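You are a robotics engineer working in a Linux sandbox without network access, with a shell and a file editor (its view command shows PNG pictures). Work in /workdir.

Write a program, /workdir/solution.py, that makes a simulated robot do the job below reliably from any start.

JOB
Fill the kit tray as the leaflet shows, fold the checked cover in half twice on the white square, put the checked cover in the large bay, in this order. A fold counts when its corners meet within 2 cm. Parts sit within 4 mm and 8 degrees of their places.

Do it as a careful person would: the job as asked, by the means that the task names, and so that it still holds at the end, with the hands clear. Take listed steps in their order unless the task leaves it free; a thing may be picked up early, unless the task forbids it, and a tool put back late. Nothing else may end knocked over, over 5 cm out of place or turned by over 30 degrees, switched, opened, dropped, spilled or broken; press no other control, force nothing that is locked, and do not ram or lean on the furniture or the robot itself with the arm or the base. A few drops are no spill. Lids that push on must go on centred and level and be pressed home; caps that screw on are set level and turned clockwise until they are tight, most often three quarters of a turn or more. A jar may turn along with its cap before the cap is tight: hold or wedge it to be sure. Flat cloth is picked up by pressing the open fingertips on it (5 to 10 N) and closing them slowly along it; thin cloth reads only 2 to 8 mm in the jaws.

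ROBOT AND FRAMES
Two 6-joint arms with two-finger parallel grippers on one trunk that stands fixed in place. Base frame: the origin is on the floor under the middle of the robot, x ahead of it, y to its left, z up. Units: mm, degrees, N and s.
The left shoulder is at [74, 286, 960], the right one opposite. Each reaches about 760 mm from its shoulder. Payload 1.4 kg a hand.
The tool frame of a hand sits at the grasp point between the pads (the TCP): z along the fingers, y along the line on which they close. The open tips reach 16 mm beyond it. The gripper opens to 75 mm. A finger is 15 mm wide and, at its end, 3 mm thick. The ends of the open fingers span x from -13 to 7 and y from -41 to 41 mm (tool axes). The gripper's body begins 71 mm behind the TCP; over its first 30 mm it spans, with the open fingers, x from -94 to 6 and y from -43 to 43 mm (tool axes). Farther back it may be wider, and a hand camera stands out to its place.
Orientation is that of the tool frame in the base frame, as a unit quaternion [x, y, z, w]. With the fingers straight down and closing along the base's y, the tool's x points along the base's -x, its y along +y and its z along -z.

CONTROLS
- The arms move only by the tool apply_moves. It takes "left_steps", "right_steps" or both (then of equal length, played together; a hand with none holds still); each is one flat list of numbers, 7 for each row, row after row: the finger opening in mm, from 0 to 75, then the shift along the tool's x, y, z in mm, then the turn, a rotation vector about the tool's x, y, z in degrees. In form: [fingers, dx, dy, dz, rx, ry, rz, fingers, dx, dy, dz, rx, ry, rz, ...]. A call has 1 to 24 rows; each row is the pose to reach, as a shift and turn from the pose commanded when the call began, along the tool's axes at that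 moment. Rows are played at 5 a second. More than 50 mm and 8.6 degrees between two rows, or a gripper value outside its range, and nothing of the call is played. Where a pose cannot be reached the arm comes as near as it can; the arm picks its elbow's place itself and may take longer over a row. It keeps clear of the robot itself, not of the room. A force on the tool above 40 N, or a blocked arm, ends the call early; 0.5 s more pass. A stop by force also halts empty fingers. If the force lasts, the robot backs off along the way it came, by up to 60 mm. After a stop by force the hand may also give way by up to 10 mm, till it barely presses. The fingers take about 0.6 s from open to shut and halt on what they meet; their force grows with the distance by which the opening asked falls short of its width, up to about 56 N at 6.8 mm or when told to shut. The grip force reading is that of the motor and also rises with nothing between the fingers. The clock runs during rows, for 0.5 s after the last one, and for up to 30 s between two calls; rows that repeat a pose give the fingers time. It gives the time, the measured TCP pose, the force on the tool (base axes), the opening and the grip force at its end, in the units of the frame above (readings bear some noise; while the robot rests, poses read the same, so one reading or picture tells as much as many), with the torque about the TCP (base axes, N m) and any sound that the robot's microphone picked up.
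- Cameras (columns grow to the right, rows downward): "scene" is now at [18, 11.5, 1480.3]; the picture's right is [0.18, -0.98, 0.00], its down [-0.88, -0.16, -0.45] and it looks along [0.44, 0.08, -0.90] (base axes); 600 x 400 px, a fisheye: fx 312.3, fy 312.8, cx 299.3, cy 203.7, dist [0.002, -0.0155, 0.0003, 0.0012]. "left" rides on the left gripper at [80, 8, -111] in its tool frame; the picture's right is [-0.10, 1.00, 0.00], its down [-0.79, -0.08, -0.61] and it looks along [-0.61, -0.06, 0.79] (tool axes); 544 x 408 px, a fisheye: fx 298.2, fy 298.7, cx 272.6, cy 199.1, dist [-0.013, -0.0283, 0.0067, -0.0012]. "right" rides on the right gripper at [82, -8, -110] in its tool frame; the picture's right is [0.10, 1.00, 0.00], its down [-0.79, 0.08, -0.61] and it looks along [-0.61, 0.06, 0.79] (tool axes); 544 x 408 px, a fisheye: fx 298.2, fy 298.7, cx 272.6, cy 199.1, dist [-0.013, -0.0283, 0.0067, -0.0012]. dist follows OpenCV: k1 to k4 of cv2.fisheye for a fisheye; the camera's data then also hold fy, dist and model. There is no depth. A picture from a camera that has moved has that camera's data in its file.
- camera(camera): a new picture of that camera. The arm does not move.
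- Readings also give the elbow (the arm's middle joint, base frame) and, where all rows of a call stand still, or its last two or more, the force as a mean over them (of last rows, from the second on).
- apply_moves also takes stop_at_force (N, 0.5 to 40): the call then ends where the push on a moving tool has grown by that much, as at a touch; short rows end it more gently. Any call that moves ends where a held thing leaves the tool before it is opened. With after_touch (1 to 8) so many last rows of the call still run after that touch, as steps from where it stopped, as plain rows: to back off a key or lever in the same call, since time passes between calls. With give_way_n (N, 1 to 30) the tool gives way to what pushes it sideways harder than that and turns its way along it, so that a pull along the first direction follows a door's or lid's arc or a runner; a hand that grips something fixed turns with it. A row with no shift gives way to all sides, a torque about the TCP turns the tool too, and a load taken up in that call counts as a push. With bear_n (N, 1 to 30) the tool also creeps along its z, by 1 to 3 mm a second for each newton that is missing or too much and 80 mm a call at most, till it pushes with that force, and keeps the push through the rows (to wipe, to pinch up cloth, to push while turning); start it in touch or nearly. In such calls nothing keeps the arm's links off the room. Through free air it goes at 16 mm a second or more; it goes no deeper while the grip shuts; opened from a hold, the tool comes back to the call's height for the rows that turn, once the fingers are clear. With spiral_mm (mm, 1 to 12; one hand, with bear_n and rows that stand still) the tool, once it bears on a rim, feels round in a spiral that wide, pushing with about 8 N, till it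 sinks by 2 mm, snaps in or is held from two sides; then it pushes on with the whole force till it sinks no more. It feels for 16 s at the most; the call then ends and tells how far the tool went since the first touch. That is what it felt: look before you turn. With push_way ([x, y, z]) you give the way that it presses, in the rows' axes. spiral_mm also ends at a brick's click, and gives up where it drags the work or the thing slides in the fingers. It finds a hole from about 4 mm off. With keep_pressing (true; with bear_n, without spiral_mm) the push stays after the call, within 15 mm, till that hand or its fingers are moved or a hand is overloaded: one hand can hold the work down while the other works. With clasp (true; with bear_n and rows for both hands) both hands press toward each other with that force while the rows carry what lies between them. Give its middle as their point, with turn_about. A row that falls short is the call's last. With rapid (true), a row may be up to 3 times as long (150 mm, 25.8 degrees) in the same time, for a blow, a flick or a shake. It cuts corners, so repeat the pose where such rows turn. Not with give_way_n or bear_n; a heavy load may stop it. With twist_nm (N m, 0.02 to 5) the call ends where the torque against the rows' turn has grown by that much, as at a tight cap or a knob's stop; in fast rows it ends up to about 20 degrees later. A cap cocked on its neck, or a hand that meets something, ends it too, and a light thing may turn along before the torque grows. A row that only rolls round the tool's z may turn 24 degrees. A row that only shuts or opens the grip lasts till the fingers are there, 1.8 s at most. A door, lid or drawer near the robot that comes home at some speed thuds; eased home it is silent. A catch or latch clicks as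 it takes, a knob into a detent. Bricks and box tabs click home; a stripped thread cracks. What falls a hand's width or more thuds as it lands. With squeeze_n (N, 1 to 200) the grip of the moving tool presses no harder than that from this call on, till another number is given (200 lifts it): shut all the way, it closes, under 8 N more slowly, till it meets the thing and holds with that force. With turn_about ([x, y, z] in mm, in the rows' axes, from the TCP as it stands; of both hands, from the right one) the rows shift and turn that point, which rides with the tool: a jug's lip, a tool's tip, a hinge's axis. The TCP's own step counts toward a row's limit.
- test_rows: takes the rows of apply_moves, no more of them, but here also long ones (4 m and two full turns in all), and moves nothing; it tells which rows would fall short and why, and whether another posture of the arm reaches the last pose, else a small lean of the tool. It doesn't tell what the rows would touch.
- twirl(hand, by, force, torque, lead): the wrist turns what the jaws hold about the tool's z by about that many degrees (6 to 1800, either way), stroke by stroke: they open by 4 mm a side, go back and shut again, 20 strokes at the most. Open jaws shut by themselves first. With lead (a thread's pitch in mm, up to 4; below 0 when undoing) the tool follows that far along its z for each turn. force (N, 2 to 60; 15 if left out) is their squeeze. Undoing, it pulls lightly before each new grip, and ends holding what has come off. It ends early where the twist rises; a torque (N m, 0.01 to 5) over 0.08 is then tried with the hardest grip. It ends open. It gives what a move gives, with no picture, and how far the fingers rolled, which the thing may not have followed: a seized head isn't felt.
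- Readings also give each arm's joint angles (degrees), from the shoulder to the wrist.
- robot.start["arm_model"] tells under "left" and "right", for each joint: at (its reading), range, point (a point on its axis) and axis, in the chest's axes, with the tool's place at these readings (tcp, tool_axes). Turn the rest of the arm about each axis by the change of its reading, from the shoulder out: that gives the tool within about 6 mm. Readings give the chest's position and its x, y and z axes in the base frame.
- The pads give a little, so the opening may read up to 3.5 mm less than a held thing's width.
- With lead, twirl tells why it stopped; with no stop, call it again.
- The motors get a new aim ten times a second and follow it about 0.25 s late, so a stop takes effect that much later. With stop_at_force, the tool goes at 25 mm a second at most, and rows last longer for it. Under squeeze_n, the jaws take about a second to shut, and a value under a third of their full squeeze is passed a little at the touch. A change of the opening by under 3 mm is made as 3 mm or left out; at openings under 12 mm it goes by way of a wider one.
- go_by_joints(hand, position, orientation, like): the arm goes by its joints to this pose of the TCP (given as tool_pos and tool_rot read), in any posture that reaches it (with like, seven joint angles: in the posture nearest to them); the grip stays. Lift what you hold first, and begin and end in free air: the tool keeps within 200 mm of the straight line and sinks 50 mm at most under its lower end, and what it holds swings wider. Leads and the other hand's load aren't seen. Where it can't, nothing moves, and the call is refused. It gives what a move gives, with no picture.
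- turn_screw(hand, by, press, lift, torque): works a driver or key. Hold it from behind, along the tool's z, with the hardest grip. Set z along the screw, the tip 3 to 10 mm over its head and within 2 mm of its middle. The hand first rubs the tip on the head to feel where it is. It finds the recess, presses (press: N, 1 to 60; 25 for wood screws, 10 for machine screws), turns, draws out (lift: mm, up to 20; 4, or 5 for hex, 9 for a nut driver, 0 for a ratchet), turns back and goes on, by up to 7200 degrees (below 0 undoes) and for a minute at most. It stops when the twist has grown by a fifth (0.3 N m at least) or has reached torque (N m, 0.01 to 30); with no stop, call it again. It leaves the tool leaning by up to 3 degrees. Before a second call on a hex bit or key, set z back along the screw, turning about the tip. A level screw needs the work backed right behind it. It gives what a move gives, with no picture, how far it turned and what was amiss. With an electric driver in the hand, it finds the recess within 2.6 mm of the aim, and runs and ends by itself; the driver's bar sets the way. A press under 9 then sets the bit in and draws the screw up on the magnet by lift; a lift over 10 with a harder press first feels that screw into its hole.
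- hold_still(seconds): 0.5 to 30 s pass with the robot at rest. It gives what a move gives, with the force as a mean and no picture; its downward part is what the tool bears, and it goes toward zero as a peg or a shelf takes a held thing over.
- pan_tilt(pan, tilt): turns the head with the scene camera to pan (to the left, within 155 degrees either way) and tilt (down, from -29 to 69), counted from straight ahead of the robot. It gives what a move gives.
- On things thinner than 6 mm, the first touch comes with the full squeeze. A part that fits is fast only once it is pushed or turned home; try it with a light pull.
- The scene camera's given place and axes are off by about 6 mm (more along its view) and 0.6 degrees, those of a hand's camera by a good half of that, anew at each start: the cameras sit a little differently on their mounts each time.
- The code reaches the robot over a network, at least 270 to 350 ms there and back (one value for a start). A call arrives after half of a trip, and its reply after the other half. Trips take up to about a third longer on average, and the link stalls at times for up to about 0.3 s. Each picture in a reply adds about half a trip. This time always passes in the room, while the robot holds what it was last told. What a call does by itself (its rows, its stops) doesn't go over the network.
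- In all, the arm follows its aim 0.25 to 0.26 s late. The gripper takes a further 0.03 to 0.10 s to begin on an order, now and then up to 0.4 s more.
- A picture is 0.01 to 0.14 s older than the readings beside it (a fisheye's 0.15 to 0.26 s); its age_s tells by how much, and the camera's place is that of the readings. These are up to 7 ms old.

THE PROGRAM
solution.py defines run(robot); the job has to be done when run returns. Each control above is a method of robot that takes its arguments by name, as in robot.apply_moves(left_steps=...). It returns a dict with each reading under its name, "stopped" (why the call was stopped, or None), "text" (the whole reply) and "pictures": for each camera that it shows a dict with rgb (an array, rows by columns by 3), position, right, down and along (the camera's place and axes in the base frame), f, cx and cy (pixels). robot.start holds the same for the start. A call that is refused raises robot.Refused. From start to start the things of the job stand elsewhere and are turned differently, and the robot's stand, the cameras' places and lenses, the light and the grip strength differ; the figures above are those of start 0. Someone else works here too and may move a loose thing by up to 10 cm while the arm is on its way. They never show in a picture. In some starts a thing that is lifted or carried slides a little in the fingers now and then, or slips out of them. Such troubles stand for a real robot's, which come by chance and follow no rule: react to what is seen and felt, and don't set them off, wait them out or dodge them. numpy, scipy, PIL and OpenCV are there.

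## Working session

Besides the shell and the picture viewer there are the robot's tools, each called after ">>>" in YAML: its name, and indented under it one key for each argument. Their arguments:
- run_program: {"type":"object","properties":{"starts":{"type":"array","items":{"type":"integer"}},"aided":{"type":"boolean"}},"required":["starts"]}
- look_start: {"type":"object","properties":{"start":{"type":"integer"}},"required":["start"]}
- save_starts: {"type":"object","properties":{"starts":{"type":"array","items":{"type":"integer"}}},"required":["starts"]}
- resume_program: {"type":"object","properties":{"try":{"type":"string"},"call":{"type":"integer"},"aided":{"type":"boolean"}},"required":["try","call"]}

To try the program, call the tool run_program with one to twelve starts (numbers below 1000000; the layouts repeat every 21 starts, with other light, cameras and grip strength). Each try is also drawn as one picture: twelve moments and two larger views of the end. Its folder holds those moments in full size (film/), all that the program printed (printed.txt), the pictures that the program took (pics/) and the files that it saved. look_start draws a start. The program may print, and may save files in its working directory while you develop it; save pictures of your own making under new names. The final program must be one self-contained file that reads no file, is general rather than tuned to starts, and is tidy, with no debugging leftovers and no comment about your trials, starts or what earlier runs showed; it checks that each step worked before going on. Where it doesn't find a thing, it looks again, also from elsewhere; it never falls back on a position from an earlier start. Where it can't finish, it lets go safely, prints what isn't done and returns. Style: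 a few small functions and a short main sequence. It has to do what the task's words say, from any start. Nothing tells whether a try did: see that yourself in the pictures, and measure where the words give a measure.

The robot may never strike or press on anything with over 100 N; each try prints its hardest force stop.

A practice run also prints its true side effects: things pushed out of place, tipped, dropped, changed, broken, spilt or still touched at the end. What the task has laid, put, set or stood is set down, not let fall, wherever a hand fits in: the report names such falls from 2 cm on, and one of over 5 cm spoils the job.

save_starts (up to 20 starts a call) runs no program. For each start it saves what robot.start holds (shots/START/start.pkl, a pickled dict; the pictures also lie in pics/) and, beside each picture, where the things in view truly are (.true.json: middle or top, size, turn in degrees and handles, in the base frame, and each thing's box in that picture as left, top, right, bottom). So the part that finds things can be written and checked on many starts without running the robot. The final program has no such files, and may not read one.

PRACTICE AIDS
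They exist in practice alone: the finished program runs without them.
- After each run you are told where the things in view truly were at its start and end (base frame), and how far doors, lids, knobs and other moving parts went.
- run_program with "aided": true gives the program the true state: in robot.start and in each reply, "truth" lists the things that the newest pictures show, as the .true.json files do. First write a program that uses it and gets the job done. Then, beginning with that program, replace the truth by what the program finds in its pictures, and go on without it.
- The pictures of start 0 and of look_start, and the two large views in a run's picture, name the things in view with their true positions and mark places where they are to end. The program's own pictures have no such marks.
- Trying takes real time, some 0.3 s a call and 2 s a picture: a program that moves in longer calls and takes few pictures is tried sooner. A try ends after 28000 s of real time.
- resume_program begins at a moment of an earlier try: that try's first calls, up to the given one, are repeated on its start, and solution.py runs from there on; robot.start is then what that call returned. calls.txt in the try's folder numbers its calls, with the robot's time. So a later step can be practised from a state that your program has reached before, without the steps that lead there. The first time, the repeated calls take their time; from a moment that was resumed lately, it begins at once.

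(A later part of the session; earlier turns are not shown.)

>>> run_program:
  starts: [3,7,8,13,18,0,9,11,4,6,12,20]
  aided: true

```text
start 3: the program ran to its end; ended at 516 s after 248 calls; force stops 0; side effects: none; picture: runs/163_start3/film.png
truly, at the start (base frame, mm): thread spool middle [481.0, -314.0, 768.0], turned 117.0 degrees; thread spool middle [351.0, -341.0, 768.0], turned -93.0 degrees; braid reel middle [497.0, -222.0, 760.0], turned -147.0 degrees; needle tube middle [494.0, 17.0, 769.0], turned -82.0 degrees; button tin middle [566.0, -44.0, 760.0], turned 125.0 degrees; pincushion middle [588.0, -196.0, 763.0], turned -35.0 degrees; checked cover middle [403.0, 288.0, 741.0], its own corners [[196.0, 367.0, 741.0], [320.0, 92.0, 742.0], [599.0, 211.0, 741.0], [475.0, 487.0, 741.0]], 100% lying open; white square top [385.0, 240.0, 740.0], turned -90.0 degrees; large bay top [325.0, -190.0, 745.0], turned -90.0 degrees; kit tray middle [325.0, -125.0, 758.0], turned -90.0 degrees; leaflet middle [727.0, 176.0, 873.0], turned -88.0 degrees
truly, at the end (base frame, mm): thread spool middle [481.0, -314.0, 768.0], turned 117.0 degrees; thread spool middle [351.0, -341.0, 768.0], turned -93.0 degrees; braid reel middle [497.0, -222.0, 760.0], turned -147.0 degrees; needle tube middle [536.0, 71.0, 751.0], turned 27.0 degrees; button tin middle [566.0, -44.0, 760.0], turned 125.0 degrees; pincushion middle [588.0, -196.0, 763.0], turned -35.0 degrees; checked cover middle [308.0, -182.0, 752.0], its own corners [[369.0, -250.0, 751.0], [378.0, -255.0, 746.0], [378.0, -258.0, 747.0], [373.0, -252.0, 749.0]], 26% lying open; white square top [385.0, 240.0, 740.0], turned -90.0 degrees; large bay top [301.0, -182.0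, 745.0], turned -82.0 degrees
Looking again: the fallen needle tube is out of reach.
Looking again: the fallen needle tube is out of reach.
Looking again: the fallen needle tube is out of reach.
STOPPED topple the fallen needle tube is out of reach
=> [[0, 3], [-9, 8], [-5, 6]] max 13 top 43 open 0.26 in bay [[76, 76, 3], [-75, 54, 17], [-45, -93, 2], [77, -76, 2]]

start 7: the program ran to its end; ended at 686 s after 326 calls; force stops 0; side effects: none; picture: runs/163_start7/film.png
truly, at the start (base frame, mm): thread spool middle [545.0, -240.0, 768.0], turned 30.0 degrees; thread spool middle [466.0, -67.0, 768.0], turned -92.0 degrees; braid reel middle [522.0, -318.0, 760.0], turned -162.0 degrees; needle tube middle [520.0, -160.0, 769.0], turned -40.0 degrees; button tin middle [519.0, 18.0, 760.0], turned -72.0 degrees; pincushion middle [534.0, -73.0, 763.0], turned 84.0 degrees; checked cover middle [419.0, 254.0, 741.0], its own corners [[271.0, 419.0, 741.0], [255.0, 118.0, 742.0], [557.0, 95.0, 741.0], [574.0, 397.0, 741.0]], 100% lying open; white square top [385.0, 240.0, 740.0], turned -90.0 degrees; large bay top [325.0, -190.0, 745.0], turned -90.0 degrees; kit tray middle [325.0, -125.0, 758.0], turned -90.0 degrees
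truly, at the end (base frame, mm): thread spool middle [545.0, -240.0, 768.0], turned 30.0 degrees; thread spool middle [389.0, 3.0, 773.0], turned -154.0 degrees; braid reel middle [523.0, -317.0, 760.0], turned -161.0 degrees; needle tube middle [520.0, -160.0, 769.0], turned -40.0 degrees; button tin middle [519.0, 18.0, 760.0], turned -72.0 degrees; pincushion middle [534.0, -73.0, 763.0], turned 84.0 degrees; checked cover middle [340.0, -197.0, 753.0], its own corners [[403.0, -266.0, 751.0], [404.0, -271.0, 746.0], [405.0, -274.0, 747.0], [406.0, -268.0, 749.0]], 25% lying open; white square top [385.0, 240.0, 740.0], turned -90.0 degrees; large bay top [325.0, -190.0, 745.0], turned -90.0 degrees
=> seated pink spool
=> [[-1, 3], [-2, 8], [1, 6]] max 9 top 48 open 0.25 in bay [[85, 68, 3], [-62, 53, 7], [-43, -93, 7], [80, -84, 2]]

start 8: the program ran to its end; ended at 573 s after 267 calls; force stops 0; side effects: none; picture: runs/163_start8/film.png
truly, at the start (base frame, mm): thread spool middle [484.0, -156.0, 768.0], turned 32.0 degrees; thread spool middle [568.0, -281.0, 768.0], turned 65.0 degrees; braid reel middle [417.0, -347.0, 760.0], turned -97.0 degrees; needle tube middle [513.0, -307.0, 769.0], turned -75.0 degrees; button tin middle [575.0, -174.0, 760.0], turned 42.0 degrees; pincushion middle [527.0, -58.0, 763.0], turned -119.0 degrees; checked cover middle [415.0, 238.0, 741.0], its own corners [[231.0, 361.0, 741.0], [291.0, 65.0, 742.0], [589.0, 120.0, 741.0], [529.0, 416.0, 741.0]], 100% lying open; white square top [385.0, 240.0, 740.0], turned -90.0 degrees; large bay top [325.0, -190.0, 745.0], turned -90.0 degrees; kit tray middle [325.0, -125.0, 758.0], turned -90.0 degrees; leaflet middle [715.0, 182.0, 873.0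], turned -88.0 degrees
truly, at the end (base frame, mm): thread spool middle [389.0, -59.0, 773.0], turned 21.0 degrees; thread spool middle [568.0, -281.0, 768.0], turned 65.0 degrees; braid reel middle [417.0, -347.0, 760.0], turned -97.0 degrees; needle tube middle [513.0, -307.0, 769.0], turned -75.0 degrees; button tin middle [575.0, -174.0, 760.0], turned 42.0 degrees; pincushion middle [527.0, -58.0, 763.0], turned -119.0 degrees; checked cover middle [331.0, -186.0, 753.0], its own corners [[392.0, -258.0, 751.0], [395.0, -263.0, 746.0], [398.0, -262.0, 747.0], [390.0, -270.0, 748.0]], 26% lying open; white square top [385.0, 240.0, 740.0], turned -90.0 degrees; large bay top [325.0, -190.0, 745.0], turned -90.0 degrees
=> seated teal spool
=> [[-3, -1], [-6, 4], [-8, -8]] max 13 top 48 open 0.26 in bay [[-64, 60, 2], [-77, -70, 8], [65, -80, 3], [79, 64, 6]]

start 13: the program ran to its end; ended at 801 s after 370 calls; force stops 1, the hardest at 40 N; side effects: none; picture: runs/163_start13/film.png
truly, at the start (base frame, mm): thread spool middle [576.0, -208.0, 768.0], turned 178.0 degrees; thread spool middle [577.0, -469.0, 768.0], turned 55.0 degrees; braid reel middle [551.0, -365.0, 760.0], turned -5.0 degrees; needle tube middle [566.0, -61.0, 769.0], turned 155.0 degrees; button tin middle [493.0, -71.0, 760.0], turned -162.0 degrees; pincushion middle [519.0, -291.0, 763.0], turned -70.0 degrees; checked cover middle [400.0, 197.0, 741.0], its own corners [[204.0, 300.0, 741.0], [294.0, 12.0, 742.0], [586.0, 97.0, 741.0], [495.0, 386.0, 741.0]], 100% lying open; white square top [385.0, 140.0, 740.0], turned -90.0 degrees; large bay top [325.0, -290.0, 745.0], turned -90.0 degrees; kit tray middle [325.0, -225.0, 758.0], turned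 -90.0 degrees
truly, at the end (base frame, mm): thread spool middle [576.0, -208.0, 768.0], turned 178.0 degrees; thread spool middle [577.0, -469.0, 768.0], turned 55.0 degrees; braid reel middle [551.0, -365.0, 760.0], turned -5.0 degrees; needle tube middle [326.0, -159.0, 774.0], turned 146.0 degrees; button tin middle [493.0, -71.0, 760.0], turned -162.0 degrees; pincushion middle [519.0, -291.0, 763.0], turned -70.0 degrees; checked cover middle [325.0, -272.0, 754.0], its own corners [[373.0, -367.0, 749.0], [386.0, -349.0, 746.0], [355.0, -365.0, 746.0], [373.0, -357.0, 747.0]], 26% lying open; white square top [385.0, 140.0, 740.0], turned -90.0 degrees; large bay top [325.0, -290.0, 745.0], turned -90.0 degrees; fabric roll middle [330.0, 905.0, 775.0], turned -90.0 degrees; fabric roll middle [405.0, 905.0, 775.0], turned -90.0 degrees; fabric roll middle [480.0, 905.0, 775.0], turned -90.0 degrees
=> seated needle tube
Looking again: the end of the cover is not in the hand.
=> [[31, 16], [18, -2], [18, 8]] max 35 top 42 open 0.26 in bay [[-63, 93, 18], [-85, -22, 24], [48, -77, 4], [84, 75, 2]]

start 18: the program ran to its end; ended at 522 s after 235 calls; force stops 0; side effects: none; picture: runs/163_start18/film.png
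truly, at the start (base frame, mm): thread spool middle [492.0, -81.0, 768.0], turned -149.0 degrees; thread spool middle [416.0, -393.0, 768.0], turned -9.0 degrees; braid reel middle [519.0, -397.0, 760.0], turned 139.0 degrees; needle tube middle [565.0, -177.0, 769.0], turned -17.0 degrees; button tin middle [507.0, -241.0, 760.0], turned -75.0 degrees; pincushion middle [735.0, -129.0, 763.0], turned -29.0 degrees; checked cover middle [409.0, 201.0, 741.0], its own corners [[212.0, 303.0, 741.0], [304.0, 16.0, 742.0], [595.0, 102.0, 741.0], [503.0, 390.0, 741.0]], 100% lying open; white square top [385.0, 190.0, 740.0], turned -90.0 degrees; large bay top [325.0, -240.0, 745.0], turned -90.0 degrees; kit tray middle [325.0, -175.0, 758.0], turned -90.0 degrees
truly, at the end (base frame, mm): thread spool middle [492.0, -81.0, 768.0], turned -149.0 degrees; thread spool middle [416.0, -393.0, 768.0], turned -9.0 degrees; braid reel middle [519.0, -397.0, 760.0], turned 139.0 degrees; needle tube middle [565.0, -177.0, 769.0], turned -17.0 degrees; button tin middle [507.0, -241.0, 760.0], turned -75.0 degrees; pincushion middle [735.0, -129.0, 763.0], turned -29.0 degrees; checked cover middle [322.0, -240.0, 753.0], its own corners [[376.0, -310.0, 752.0], [386.0, -309.0, 746.0], [384.0, -312.0, 747.0], [378.0, -316.0, 748.0]], 25% lying open; white square top [385.0, 190.0, 740.0], turned -90.0 degrees; large bay top [325.0, -240.0, 745.0], turned -90.0 degrees; fabric roll middle [405.0, 955.0, 775.0], turned -90.0 degrees
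Looking again: the pincushion is out of reach.
Looking again: the pincushion is out of reach.
Looking again: the pincushion is out of reach.
STOPPED topple the pincushion is out of reach
=> [[2, 3], [-8, 2], [-6, -4]] max 12 top 42 open 0.25 in bay [[72, 71, 13], [-77, 57, 10], [-64, -87, 3], [59, -72, 2]]

start 0: the program ran to its end; ended at 338 s after 159 calls; force stops 0; side effects: none; picture: runs/163_start0/film.png
truly, at the start (base frame, mm): thread spool middle [560.0, -173.0, 768.0], turned -54.0 degrees; thread spool middle [661.0, -327.0, 768.0], turned 97.0 degrees; braid reel middle [413.0, -484.0, 760.0], turned 20.0 degrees; needle tube middle [553.0, -472.0, 769.0], turned 164.0 degrees; button tin middle [705.0, -253.0, 760.0], turned 84.0 degrees; pincushion middle [580.0, -78.0, 763.0], turned 54.0 degrees; checked cover middle [456.0, 142.0, 741.0], its own corners [[339.0, 331.0, 741.0], [270.0, 37.0, 742.0], [564.0, -39.0, 741.0], [633.0, 256.0, 741.0]], 100% lying open; white square top [435.0, 140.0, 740.0], turned -90.0 degrees; large bay top [375.0, -290.0, 745.0], turned -90.0 degrees; kit tray middle [375.0, -225.0, 758.0], turned -90.0 degrees
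truly, at the end (base frame, mm): thread spool middle [560.0, -173.0, 768.0], turned -54.0 degrees; thread spool middle [661.0, -327.0, 768.0], turned 97.0 degrees; braid reel middle [413.0, -484.0, 760.0], turned 20.0 degrees; needle tube middle [553.0, -472.0, 769.0], turned 164.0 degrees; button tin middle [705.0, -253.0, 760.0], turned 84.0 degrees; pincushion middle [580.0, -78.0, 763.0], turned 54.0 degrees; checked cover middle [371.0, 172.0, 746.0], its own corners [[496.0, 236.0, 741.0], [428.0, 87.0, 741.0], [438.0, 97.0, 742.0], [424.0, 70.0, 741.0]], 36% lying open; white square top [435.0, 140.0, 740.0], turned -90.0 degrees; large bay top [375.0, -290.0, 745.0], turned -90.0 degrees; fabric roll middle [380.0, 905.0, 775.0], turned -90.0 degrees; fabric roll middle [455.0, 905.0, 775.0], turned -90.0 degrees
STOPPED the cover does not lie folded twice

start 9: the program ran to its end; ended at 409 s after 195 calls; force stops 0; side effects: none; picture: runs/163_start9/film.png
truly, at the start (base frame, mm): thread spool middle [698.0, -395.0, 768.0], turned 22.0 degrees; thread spool middle [553.0, -143.0, 768.0], turned -168.0 degrees; braid reel middle [395.0, -449.0, 760.0], turned -39.0 degrees; needle tube middle [520.0, -239.0, 769.0], turned -92.0 degrees; button tin middle [634.0, 46.0, 760.0], turned 123.0 degrees; pincushion middle [612.0, -322.0, 763.0], turned -173.0 degrees; checked cover middle [429.0, 167.0, 741.0], its own corners [[261.0, 311.0, 741.0], [285.0, 10.0, 742.0], [588.0, 28.0, 741.0], [564.0, 330.0, 741.0]], 100% lying open; white square top [435.0, 140.0, 740.0], turned -90.0 degrees; large bay top [375.0, -290.0, 745.0], turned -90.0 degrees; kit tray middle [375.0, -225.0, 758.0], turned -90.0 degrees
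truly, at the end (base frame, mm): thread spool middle [698.0, -395.0, 768.0], turned 22.0 degrees; thread spool middle [553.0, -143.0, 768.0], turned -168.0 degrees; braid reel middle [395.0, -449.0, 760.0], turned -39.0 degrees; needle tube middle [520.0, -239.0, 769.0], turned -92.0 degrees; button tin middle [634.0, 46.0, 760.0], turned 123.0 degrees; pincushion middle [612.0, -322.0, 763.0], turned -173.0 degrees; checked cover middle [375.0, -290.0, 750.0], its own corners [[441.0, -367.0, 749.0], [442.0, -363.0, 746.0], [445.0, -364.0, 748.0], [438.0, -372.0, 748.0]], 27% lying open; white square top [435.0, 140.0, 740.0], turned -90.0 degrees; large bay top [375.0, -290.0, 745.0], turned -90.0 degrees; fabric roll middle [380.0, 905.0, 775.0], turned -90.0 degrees; fabric roll middle [455.0, 905.0, 775.0], turned -90.0 degrees; fabric roll middle [380.0, 980.0, 775.0], turned -90.0 degrees
=> [[-3, 1], [-4, -3], [-7, -8]] max 11 top 34 open 0.27 in bay [[-66, 66, 5], [-79, -68, 3], [63, -82, 3], [82, 64, 15]]

start 11: the program ran to its end; ended at 438 s after 206 calls; force stops 0; side effects: none; picture: runs/163_start11/film.png
truly, at the start (base frame, mm): thread spool middle [639.0, -196.0, 768.0], turned -92.0 degrees; thread spool middle [519.0, -168.0, 768.0], turned -80.0 degrees; braid reel middle [403.0, -370.0, 760.0], turned -168.0 degrees; needle tube middle [503.0, -116.0, 769.0], turned -117.0 degrees; button tin middle [443.0, -10.0, 760.0], turned -112.0 degrees; pincushion middle [660.0, -106.0, 763.0], turned -57.0 degrees; checked cover middle [349.0, 286.0, 741.0], its own corners [[173.0, 421.0, 741.0], [214.0, 121.0, 742.0], [514.0, 158.0, 745.0], [475.0, 454.0, 741.0]], 100% lying open; white square top [335.0, 240.0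, 740.0], turned -90.0 degrees; large bay top [275.0, -190.0, 745.0], turned -90.0 degrees; kit tray middle [275.0, -125.0, 758.0], turned -90.0 degrees; leaflet middle [597.0, 212.0, 873.0], turned -90.0 degrees
truly, at the end (base frame, mm): thread spool middle [639.0, -196.0, 768.0], turned -92.0 degrees; thread spool middle [519.0, -168.0, 768.0], turned -80.0 degrees; braid reel middle [403.0, -370.0, 760.0], turned -168.0 degrees; needle tube middle [503.0, -116.0, 769.0], turned -117.0 degrees; button tin middle [443.0, -10.0, 760.0], turned -112.0 degrees; pincushion middle [660.0, -106.0, 763.0], turned -57.0 degrees; checked cover middle [275.0, -187.0, 757.0], its own corners [[328.0, -242.0, 767.0], [331.0, -263.0, 746.0], [338.0, -264.0, 746.0], [330.0, -245.0, 765.0]], 25% lying open; white square top [335.0, 240.0, 740.0], turned -90.0 degrees; large bay top [275.0, -190.0, 745.0], turned -90.0 degrees
=> [[-7, 1], [-10, 22], [-8, 19]] max 32 top 51 open 0.25 in bay [[65, 77, 6], [-81, 52, 9], [-32, -103, 31], [63, -74, 1]]

start 4: the program ran to its end; ended at 569 s after 268 calls; force stops 0; side effects: none; picture: runs/163_start4/film.png
truly, at the start (base frame, mm): thread spool middle [523.0, -292.0, 768.0], turned -153.0 degrees; thread spool middle [686.0, 64.0, 768.0], turned -165.0 degrees; braid reel middle [451.0, -308.0, 760.0], turned -159.0 degrees; needle tube middle [566.0, 32.0, 769.0], turned 108.0 degrees; button tin middle [634.0, -149.0, 760.0], turned -76.0 degrees; pincushion middle [674.0, -22.0, 763.0], turned -1.0 degrees; checked cover middle [513.0, 308.0, 741.0], its own corners [[335.0, 440.0, 741.0], [380.0, 141.0, 742.0], [681.0, 181.0, 741.0], [636.0, 480.0, 741.0]], 100% lying open; white square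 top [485.0, 290.0, 740.0], turned -90.0 degrees; large bay top [425.0, -140.0, 745.0], turned -90.0 degrees; kit tray middle [425.0, -75.0, 758.0], turned -90.0 degrees
truly, at the end (base frame, mm): thread spool middle [523.0, -292.0, 768.0], turned -153.0 degrees; thread spool middle [686.0, 64.0, 768.0], turned -165.0 degrees; braid reel middle [451.0, -308.0, 760.0], turned -159.0 degrees; needle tube middle [566.0, 32.0, 769.0], turned 108.0 degrees; button tin middle [634.0, -149.0, 760.0], turned -76.0 degrees; pincushion middle [674.0, -22.0, 763.0], turned -1.0 degrees; checked cover middle [419.0, -145.0, 750.0], its own corners [[505.0, -199.0, 746.0], [488.0, -221.0, 746.0], [493.0, -215.0, 747.0], [485.0, -217.0, 749.0]], 27% lying open; white square top [485.0, 290.0, 740.0], turned -90.0 degrees; large bay top [425.0, -140.0, 745.0], turned -90.0 degrees
Looking again: the end of the cover is not in the hand.
Looking again: the end of the cover is not in the hand.
=> [[-5, -6], [12, 16], [-8, -2]] max 28 top 28 open 0.27 in bay [[65, 71, 12], [-84, 59, 11], [-76, -72, 18], [63, -81, 1]]

start 6: the program ran to its end; ended at 327 s after 161 calls; force stops 0; side effects: none; picture: runs/163_start6/film.png
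truly, at the start (base frame, mm): thread spool middle [559.0, -211.0, 768.0], turned 42.0 degrees; thread spool middle [596.0, -299.0, 768.0], turned 110.0 degrees; braid reel middle [437.0, -420.0, 760.0], turned 155.0 degrees; needle tube middle [599.0, -129.0, 769.0], turned -178.0 degrees; button tin middle [521.0, -84.0, 760.0], turned 73.0 degrees; pincushion middle [697.0, -375.0, 763.0], turned 1.0 degrees; checked cover middle [417.0, 197.0, 741.0], its own corners [[264.0, 358.0, 741.0], [257.0, 56.0, 742.0], [560.0, 42.0, 741.0], [568.0, 345.0, 741.0]], 100% lying open; white square top [435.0, 190.0, 740.0], turned -90.0 degrees; large bay top [375.0, -240.0, 745.0], turned -90.0 degrees; kit tray middle [375.0, -175.0, 758.0], turned -90.0 degrees
truly, at the end (base frame, mm): thread spool middle [559.0, -211.0, 768.0], turned 42.0 degrees; thread spool middle [596.0, -299.0, 768.0], turned 110.0 degrees; braid reel middle [437.0, -420.0, 760.0], turned 155.0 degrees; needle tube middle [599.0, -129.0, 769.0], turned -178.0 degrees; button tin middle [521.0, -84.0, 760.0], turned 73.0 degrees; pincushion middle [697.0, -375.0, 763.0], turned 1.0 degrees; checked cover middle [353.0, 226.0, 746.0], its own corners [[482.0, 288.0, 741.0], [403.0, 131.0, 741.0], [412.0, 140.0, 742.0], [401.0, 128.0, 742.0]], 35% lying open; white square top [435.0, 190.0, 740.0], turned -90.0 degrees; large bay top [375.0, -240.0, 745.0], turned -90.0 degrees; fabric roll middle [380.0, 955.0, 775.0], turned -90.0 degrees
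STOPPED the cover does not lie folded twice

start 12: the program ran to its end; ended at 499 s after 234 calls; force stops 0; side effects: none; picture: runs/163_start12/film.png
truly, at the start (base frame, mm): thread spool middle [482.0, -73.0, 768.0], turned -90.0 degrees; thread spool middle [503.0, -225.0, 768.0], turned 7.0 degrees; braid reel middle [632.0, -142.0, 760.0], turned -75.0 degrees; needle tube middle [544.0, -22.0, 769.0], turned -77.0 degrees; button tin middle [561.0, 100.0, 760.0], turned -158.0 degrees; pincushion middle [397.0, -339.0, 763.0], turned 174.0 degrees; checked cover middle [375.0, 312.0, 741.0], its own corners [[264.0, 503.0, 741.0], [188.0, 211.0, 742.0], [480.0, 128.0, 741.0], [556.0, 421.0, 741.0]], 100% lying open; white square top [385.0, 290.0, 740.0], turned -90.0 degrees; large bay top [325.0, -140.0, 745.0], turned -90.0 degrees; kit tray middle [325.0, -75.0, 758.0], turned -90.0 degrees; leaflet middle [739.0, 141.0, 873.0], turned -89.0 degrees
truly, at the end (base frame, mm): thread spool middle [482.0, -73.0, 768.0], turned -90.0 degrees; thread spool middle [503.0, -225.0, 768.0], turned 7.0 degrees; braid reel middle [632.0, -142.0, 760.0], turned -75.0 degrees; needle tube middle [544.0, -22.0, 769.0], turned -77.0 degrees; button tin middle [561.0, 100.0, 760.0], turned -158.0 degrees; pincushion middle [397.0, -339.0, 763.0], turned 174.0 degrees; checked cover middle [318.0, -138.0, 750.0], its own corners [[385.0, -210.0, 750.0], [386.0, -211.0, 746.0], [386.0, -211.0, 748.0], [382.0, -214.0, 749.0]], 27% lying open; white square top [385.0, 290.0, 740.0], turned -90.0 degrees; large bay top [325.0, -140.0, 745.0], turned -90.0 degrees
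Looking again: the end of the cover is not in the hand.
=> [[0, 0], [-1, 1], [-4, -3]] max 6 top 35 open 0.27 in bay [[-75, 65, 4], [-87, -69, 4], [61, -71, 3], [72, 73, 10]]

start 20: the program ran to its end; ended at 483 s after 231 calls; force stops 0; side effects: none; picture: runs/163_start20/film.png
truly, at the start (base frame, mm): thread spool middle [633.0, -254.0, 768.0], turned -29.0 degrees; thread spool middle [613.0, -181.0, 768.0], turned -176.0 degrees; braid reel middle [485.0, -112.0, 760.0], turned 71.0 degrees; needle tube middle [660.0, -362.0, 769.0], turned -1.0 degrees; button tin middle [476.0, -4.0, 760.0], turned -13.0 degrees; pincushion middle [508.0, -343.0, 763.0], turned -29.0 degrees; checked cover middle [426.0, 193.0, 741.0], its own corners [[277.0, 357.0, 741.0], [263.0, 55.0, 742.0], [566.0, 35.0, 741.0], [580.0, 337.0, 741.0]], 100% lying open; white square top [385.0, 190.0, 740.0], turned -90.0 degrees; large bay top [325.0, -240.0, 745.0], turned -90.0 degrees; kit tray middle [325.0, -175.0, 758.0], turned -90.0 degrees; leaflet middle [725.0, 111.0, 873.0], turned -83.0 degrees
truly, at the end (base frame, mm): thread spool middle [633.0, -254.0, 768.0], turned -29.0 degrees; thread spool middle [613.0, -181.0, 768.0], turned -176.0 degrees; braid reel middle [485.0, -112.0, 760.0], turned 71.0 degrees; needle tube middle [660.0, -362.0, 769.0], turned -1.0 degrees; button tin middle [476.0, -4.0, 760.0], turned -13.0 degrees; pincushion middle [508.0, -343.0, 763.0], turned -29.0 degrees; checked cover middle [324.0, -244.0, 751.0], its own corners [[395.0, -325.0, 746.0], [384.0, -320.0, 746.0], [382.0, -322.0, 747.0], [375.0, -330.0, 748.0]], 26% lying open; white square top [385.0, 190.0, 740.0], turned -90.0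 degrees; large bay top [325.0, -240.0, 745.0], turned -90.0 degrees; fabric roll middle [405.0, 955.0, 775.0], turned -90.0 degrees
Looking again: the end of the cover is not in the hand.
=> [[2, 2], [13, -3], [-7, -8]] max 21 top 34 open 0.26 in bay [[-66, 75, 17], [-79, -60, 1], [70, -85, 1], [82, 53, 16]]
```

```bash
cd /workdir; ls; ls src; wc -l src/* exp/clothlib.py; cat dev/full.sh; cat dev/final.py
```

```text
__pycache__
bak
dev
exp
m.png
m1.png
m2.png
pics
runs
shots
solution.py
src
start0
tools_show.py
a_geometry.py
b_vision.py
c_cover.py
c_parts.py
d_bench.py
e_arm.py
f_calibrate.py
g_kit.py
h_cloth.py
z_main.py
  111 src/a_geometry.py
  322 src/b_vision.py
   65 src/c_cover.py
  155 src/c_parts.py
  129 src/d_bench.py
  257 src/e_arm.py
   57 src/f_calibrate.py
  315 src/g_kit.py
  432 src/h_cloth.py
  107 src/z_main.py
   39 exp/clothlib.py
 1989 total
#!/bin/bash
cd /workdir; cat src/z_main.py exp/common.py exp/clothlib.py exp/kitlib.py exp/full.py > /tmp/m.py; dev/build.sh /tmp/m.py; echo ${1:-0} > /tmp/variant
"""Build the unaided solution.py from src: drop the NOTE lines and inline the values of P."""
import glob, re
text = ''.join(open(f).read() for f in sorted(glob.glob('/workdir/src/[a-z]_*.py')))
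text = ''.join(l for l in text.splitlines(True) if not re.match(r'\s*(if )?NOTE\(', l))
src = open('/workdir/exp/clothlib.py').read()
scope = {}
exec(src[src.index('class P:'):src.index('def truth(')], scope)
P = scope['P']
text = re.sub(r'\bP\.(\w+)', lambda m: repr(getattr(P, m.group(1))), text)
assert 'NOTE' not in text
open('/workdir/solution.py', 'w').write(text)
compile(text, 'solution.py', 'exec')
print(len(text.splitlines()), 'lines')
```

```bash
cd /workdir; cat exp/clothlib.py
```

```text
SHIFT=[0]; BENCH=[0]
class P:
    stop=''; watch=0; topple=''; topple2=1; yawt=0
    inset1=19; open1=45.; mid1=18.; up1=4; force1=10.
    force2=22.; thick2=1.9; inset2=57; span=8; open2=58.; amount2=29.; bear2=2.5; short=8; land=14; arc=[(0, 0, 0, 50), (0.06, 2, 0, 37), (0.2, 21, 2, 6), (0.45, 25, 5, -50), (0.8, 27, 10, -50), (.95, 7, 6, -50), (1, 0, 0, -50)]
    inside=26; at=20; drop=3.5; force3=7; shove=2; lift=60; behind=7; z3=0; z4=5; in3=24; pull=8; low=40; gap3=64.; twist=12; first=27
    reach3=44; depth3=26; slide3=7; rise3=19; tilt3=28; yaw=-22; far3=26; left3=-41; inward=[-41,53,0.]
    up3=[(0, 24, 52), (16, 55, 30), (50, 95, 12), (85, 140, 5), (95, 190, 0), (80, 245, 0)]
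    lay=[(185,235,0),(175,185,0),(145,155,0),(110,120,0),(70,80,5),(4,20,20),(0,14,30)]
def truth(robot,tag):
    r=shot(robot,'scene',what=tag); c=tlist(r,'checked cover')
    if not c: return np.zeros((4,3)),None
    return np.array(c[0]['own_corners'])+SHIFT[0],c[0]
def handshot(A,tag):
    return shot(A.robot,A.side,what=tag,qs=[B.q for B in A.bench.arms],force=A.force,apart=gap_between(*[B.balls(B.q,round(B.width)) for B in A.bench.arms]),campose=A.camera_pose(),pose=A.pose(),width=A.width)
def variant():
    import os
    n=int(open('/tmp/variant').read()) if os.path.exists('/tmp/variant') else 0
    open('/tmp/variant','w').write(str(n+1)); return n
def I(a): return np.round(a).astype(int).tolist()
def stack(k,c=None):
    "x,y of the corners relative to the far right one of the flat cover: top static, inner moved, outer moved"
    d=(k[[1,0,3]]-k[2])[:,:2]
    return '%s max %.0f'%(I(d),norm(k[:,None]-k).max())+(' top %d open %.2f'%(c['top_z']-740,c['lies_open']) if c else '')
def NOTE(tag,A,**kw):
    r=handshot(A,tag); c=tlist(r,'checked cover'); p,R=A.pose(); tip=p+15.5*R[:,2]
    LOG[-1]['kw']=kw
    k=np.array(c[0]['own_corners'])+SHIFT[0] if c else None
    if tag in('g3','tent3') and c: print(' ',tag,stack(k),end='')
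    if tag in('shut2','pulled','over','hang3','laid3') and c: print(' ',tag,A.width,'corners-tip',I((k-tip)[[0,3] if tag in('shut2','pulled') else [0,3,1,2]]),end='')
    if tag in('peek3','in3','on3','held3','shut3'): print(' ',tag,kw.get('w',A.width),stack(k) if c else '',I(k[2]-tip) if c and tag=='shut3' else '')
    if tag=='pinched' and c: print('corner err',I(kw['corner']-k[0]),'swing %.0f cost %.1f'%(kw['swing'],kw['cost']),A.width,end='')
    if tag=='fetched' and c: print(' fetched',A.width,stack(k),I(k[0]-tip))
    if tag=='in': print(' in',I(p-kw['aim'][0]),'lvl %.1f'%kw['level'],end='')
    if 'tilt' in kw: print(' tilt',kw['tilt'],end='')
    if tag=='pulled' and c: print(' goal-k',I((kw['goal']-k[[1,2]])[:,:2]))
def apply(v):
    print(v)
    for k,x in v.items(): setattr(P,k,staticmethod(x) if callable(x) else x)
```

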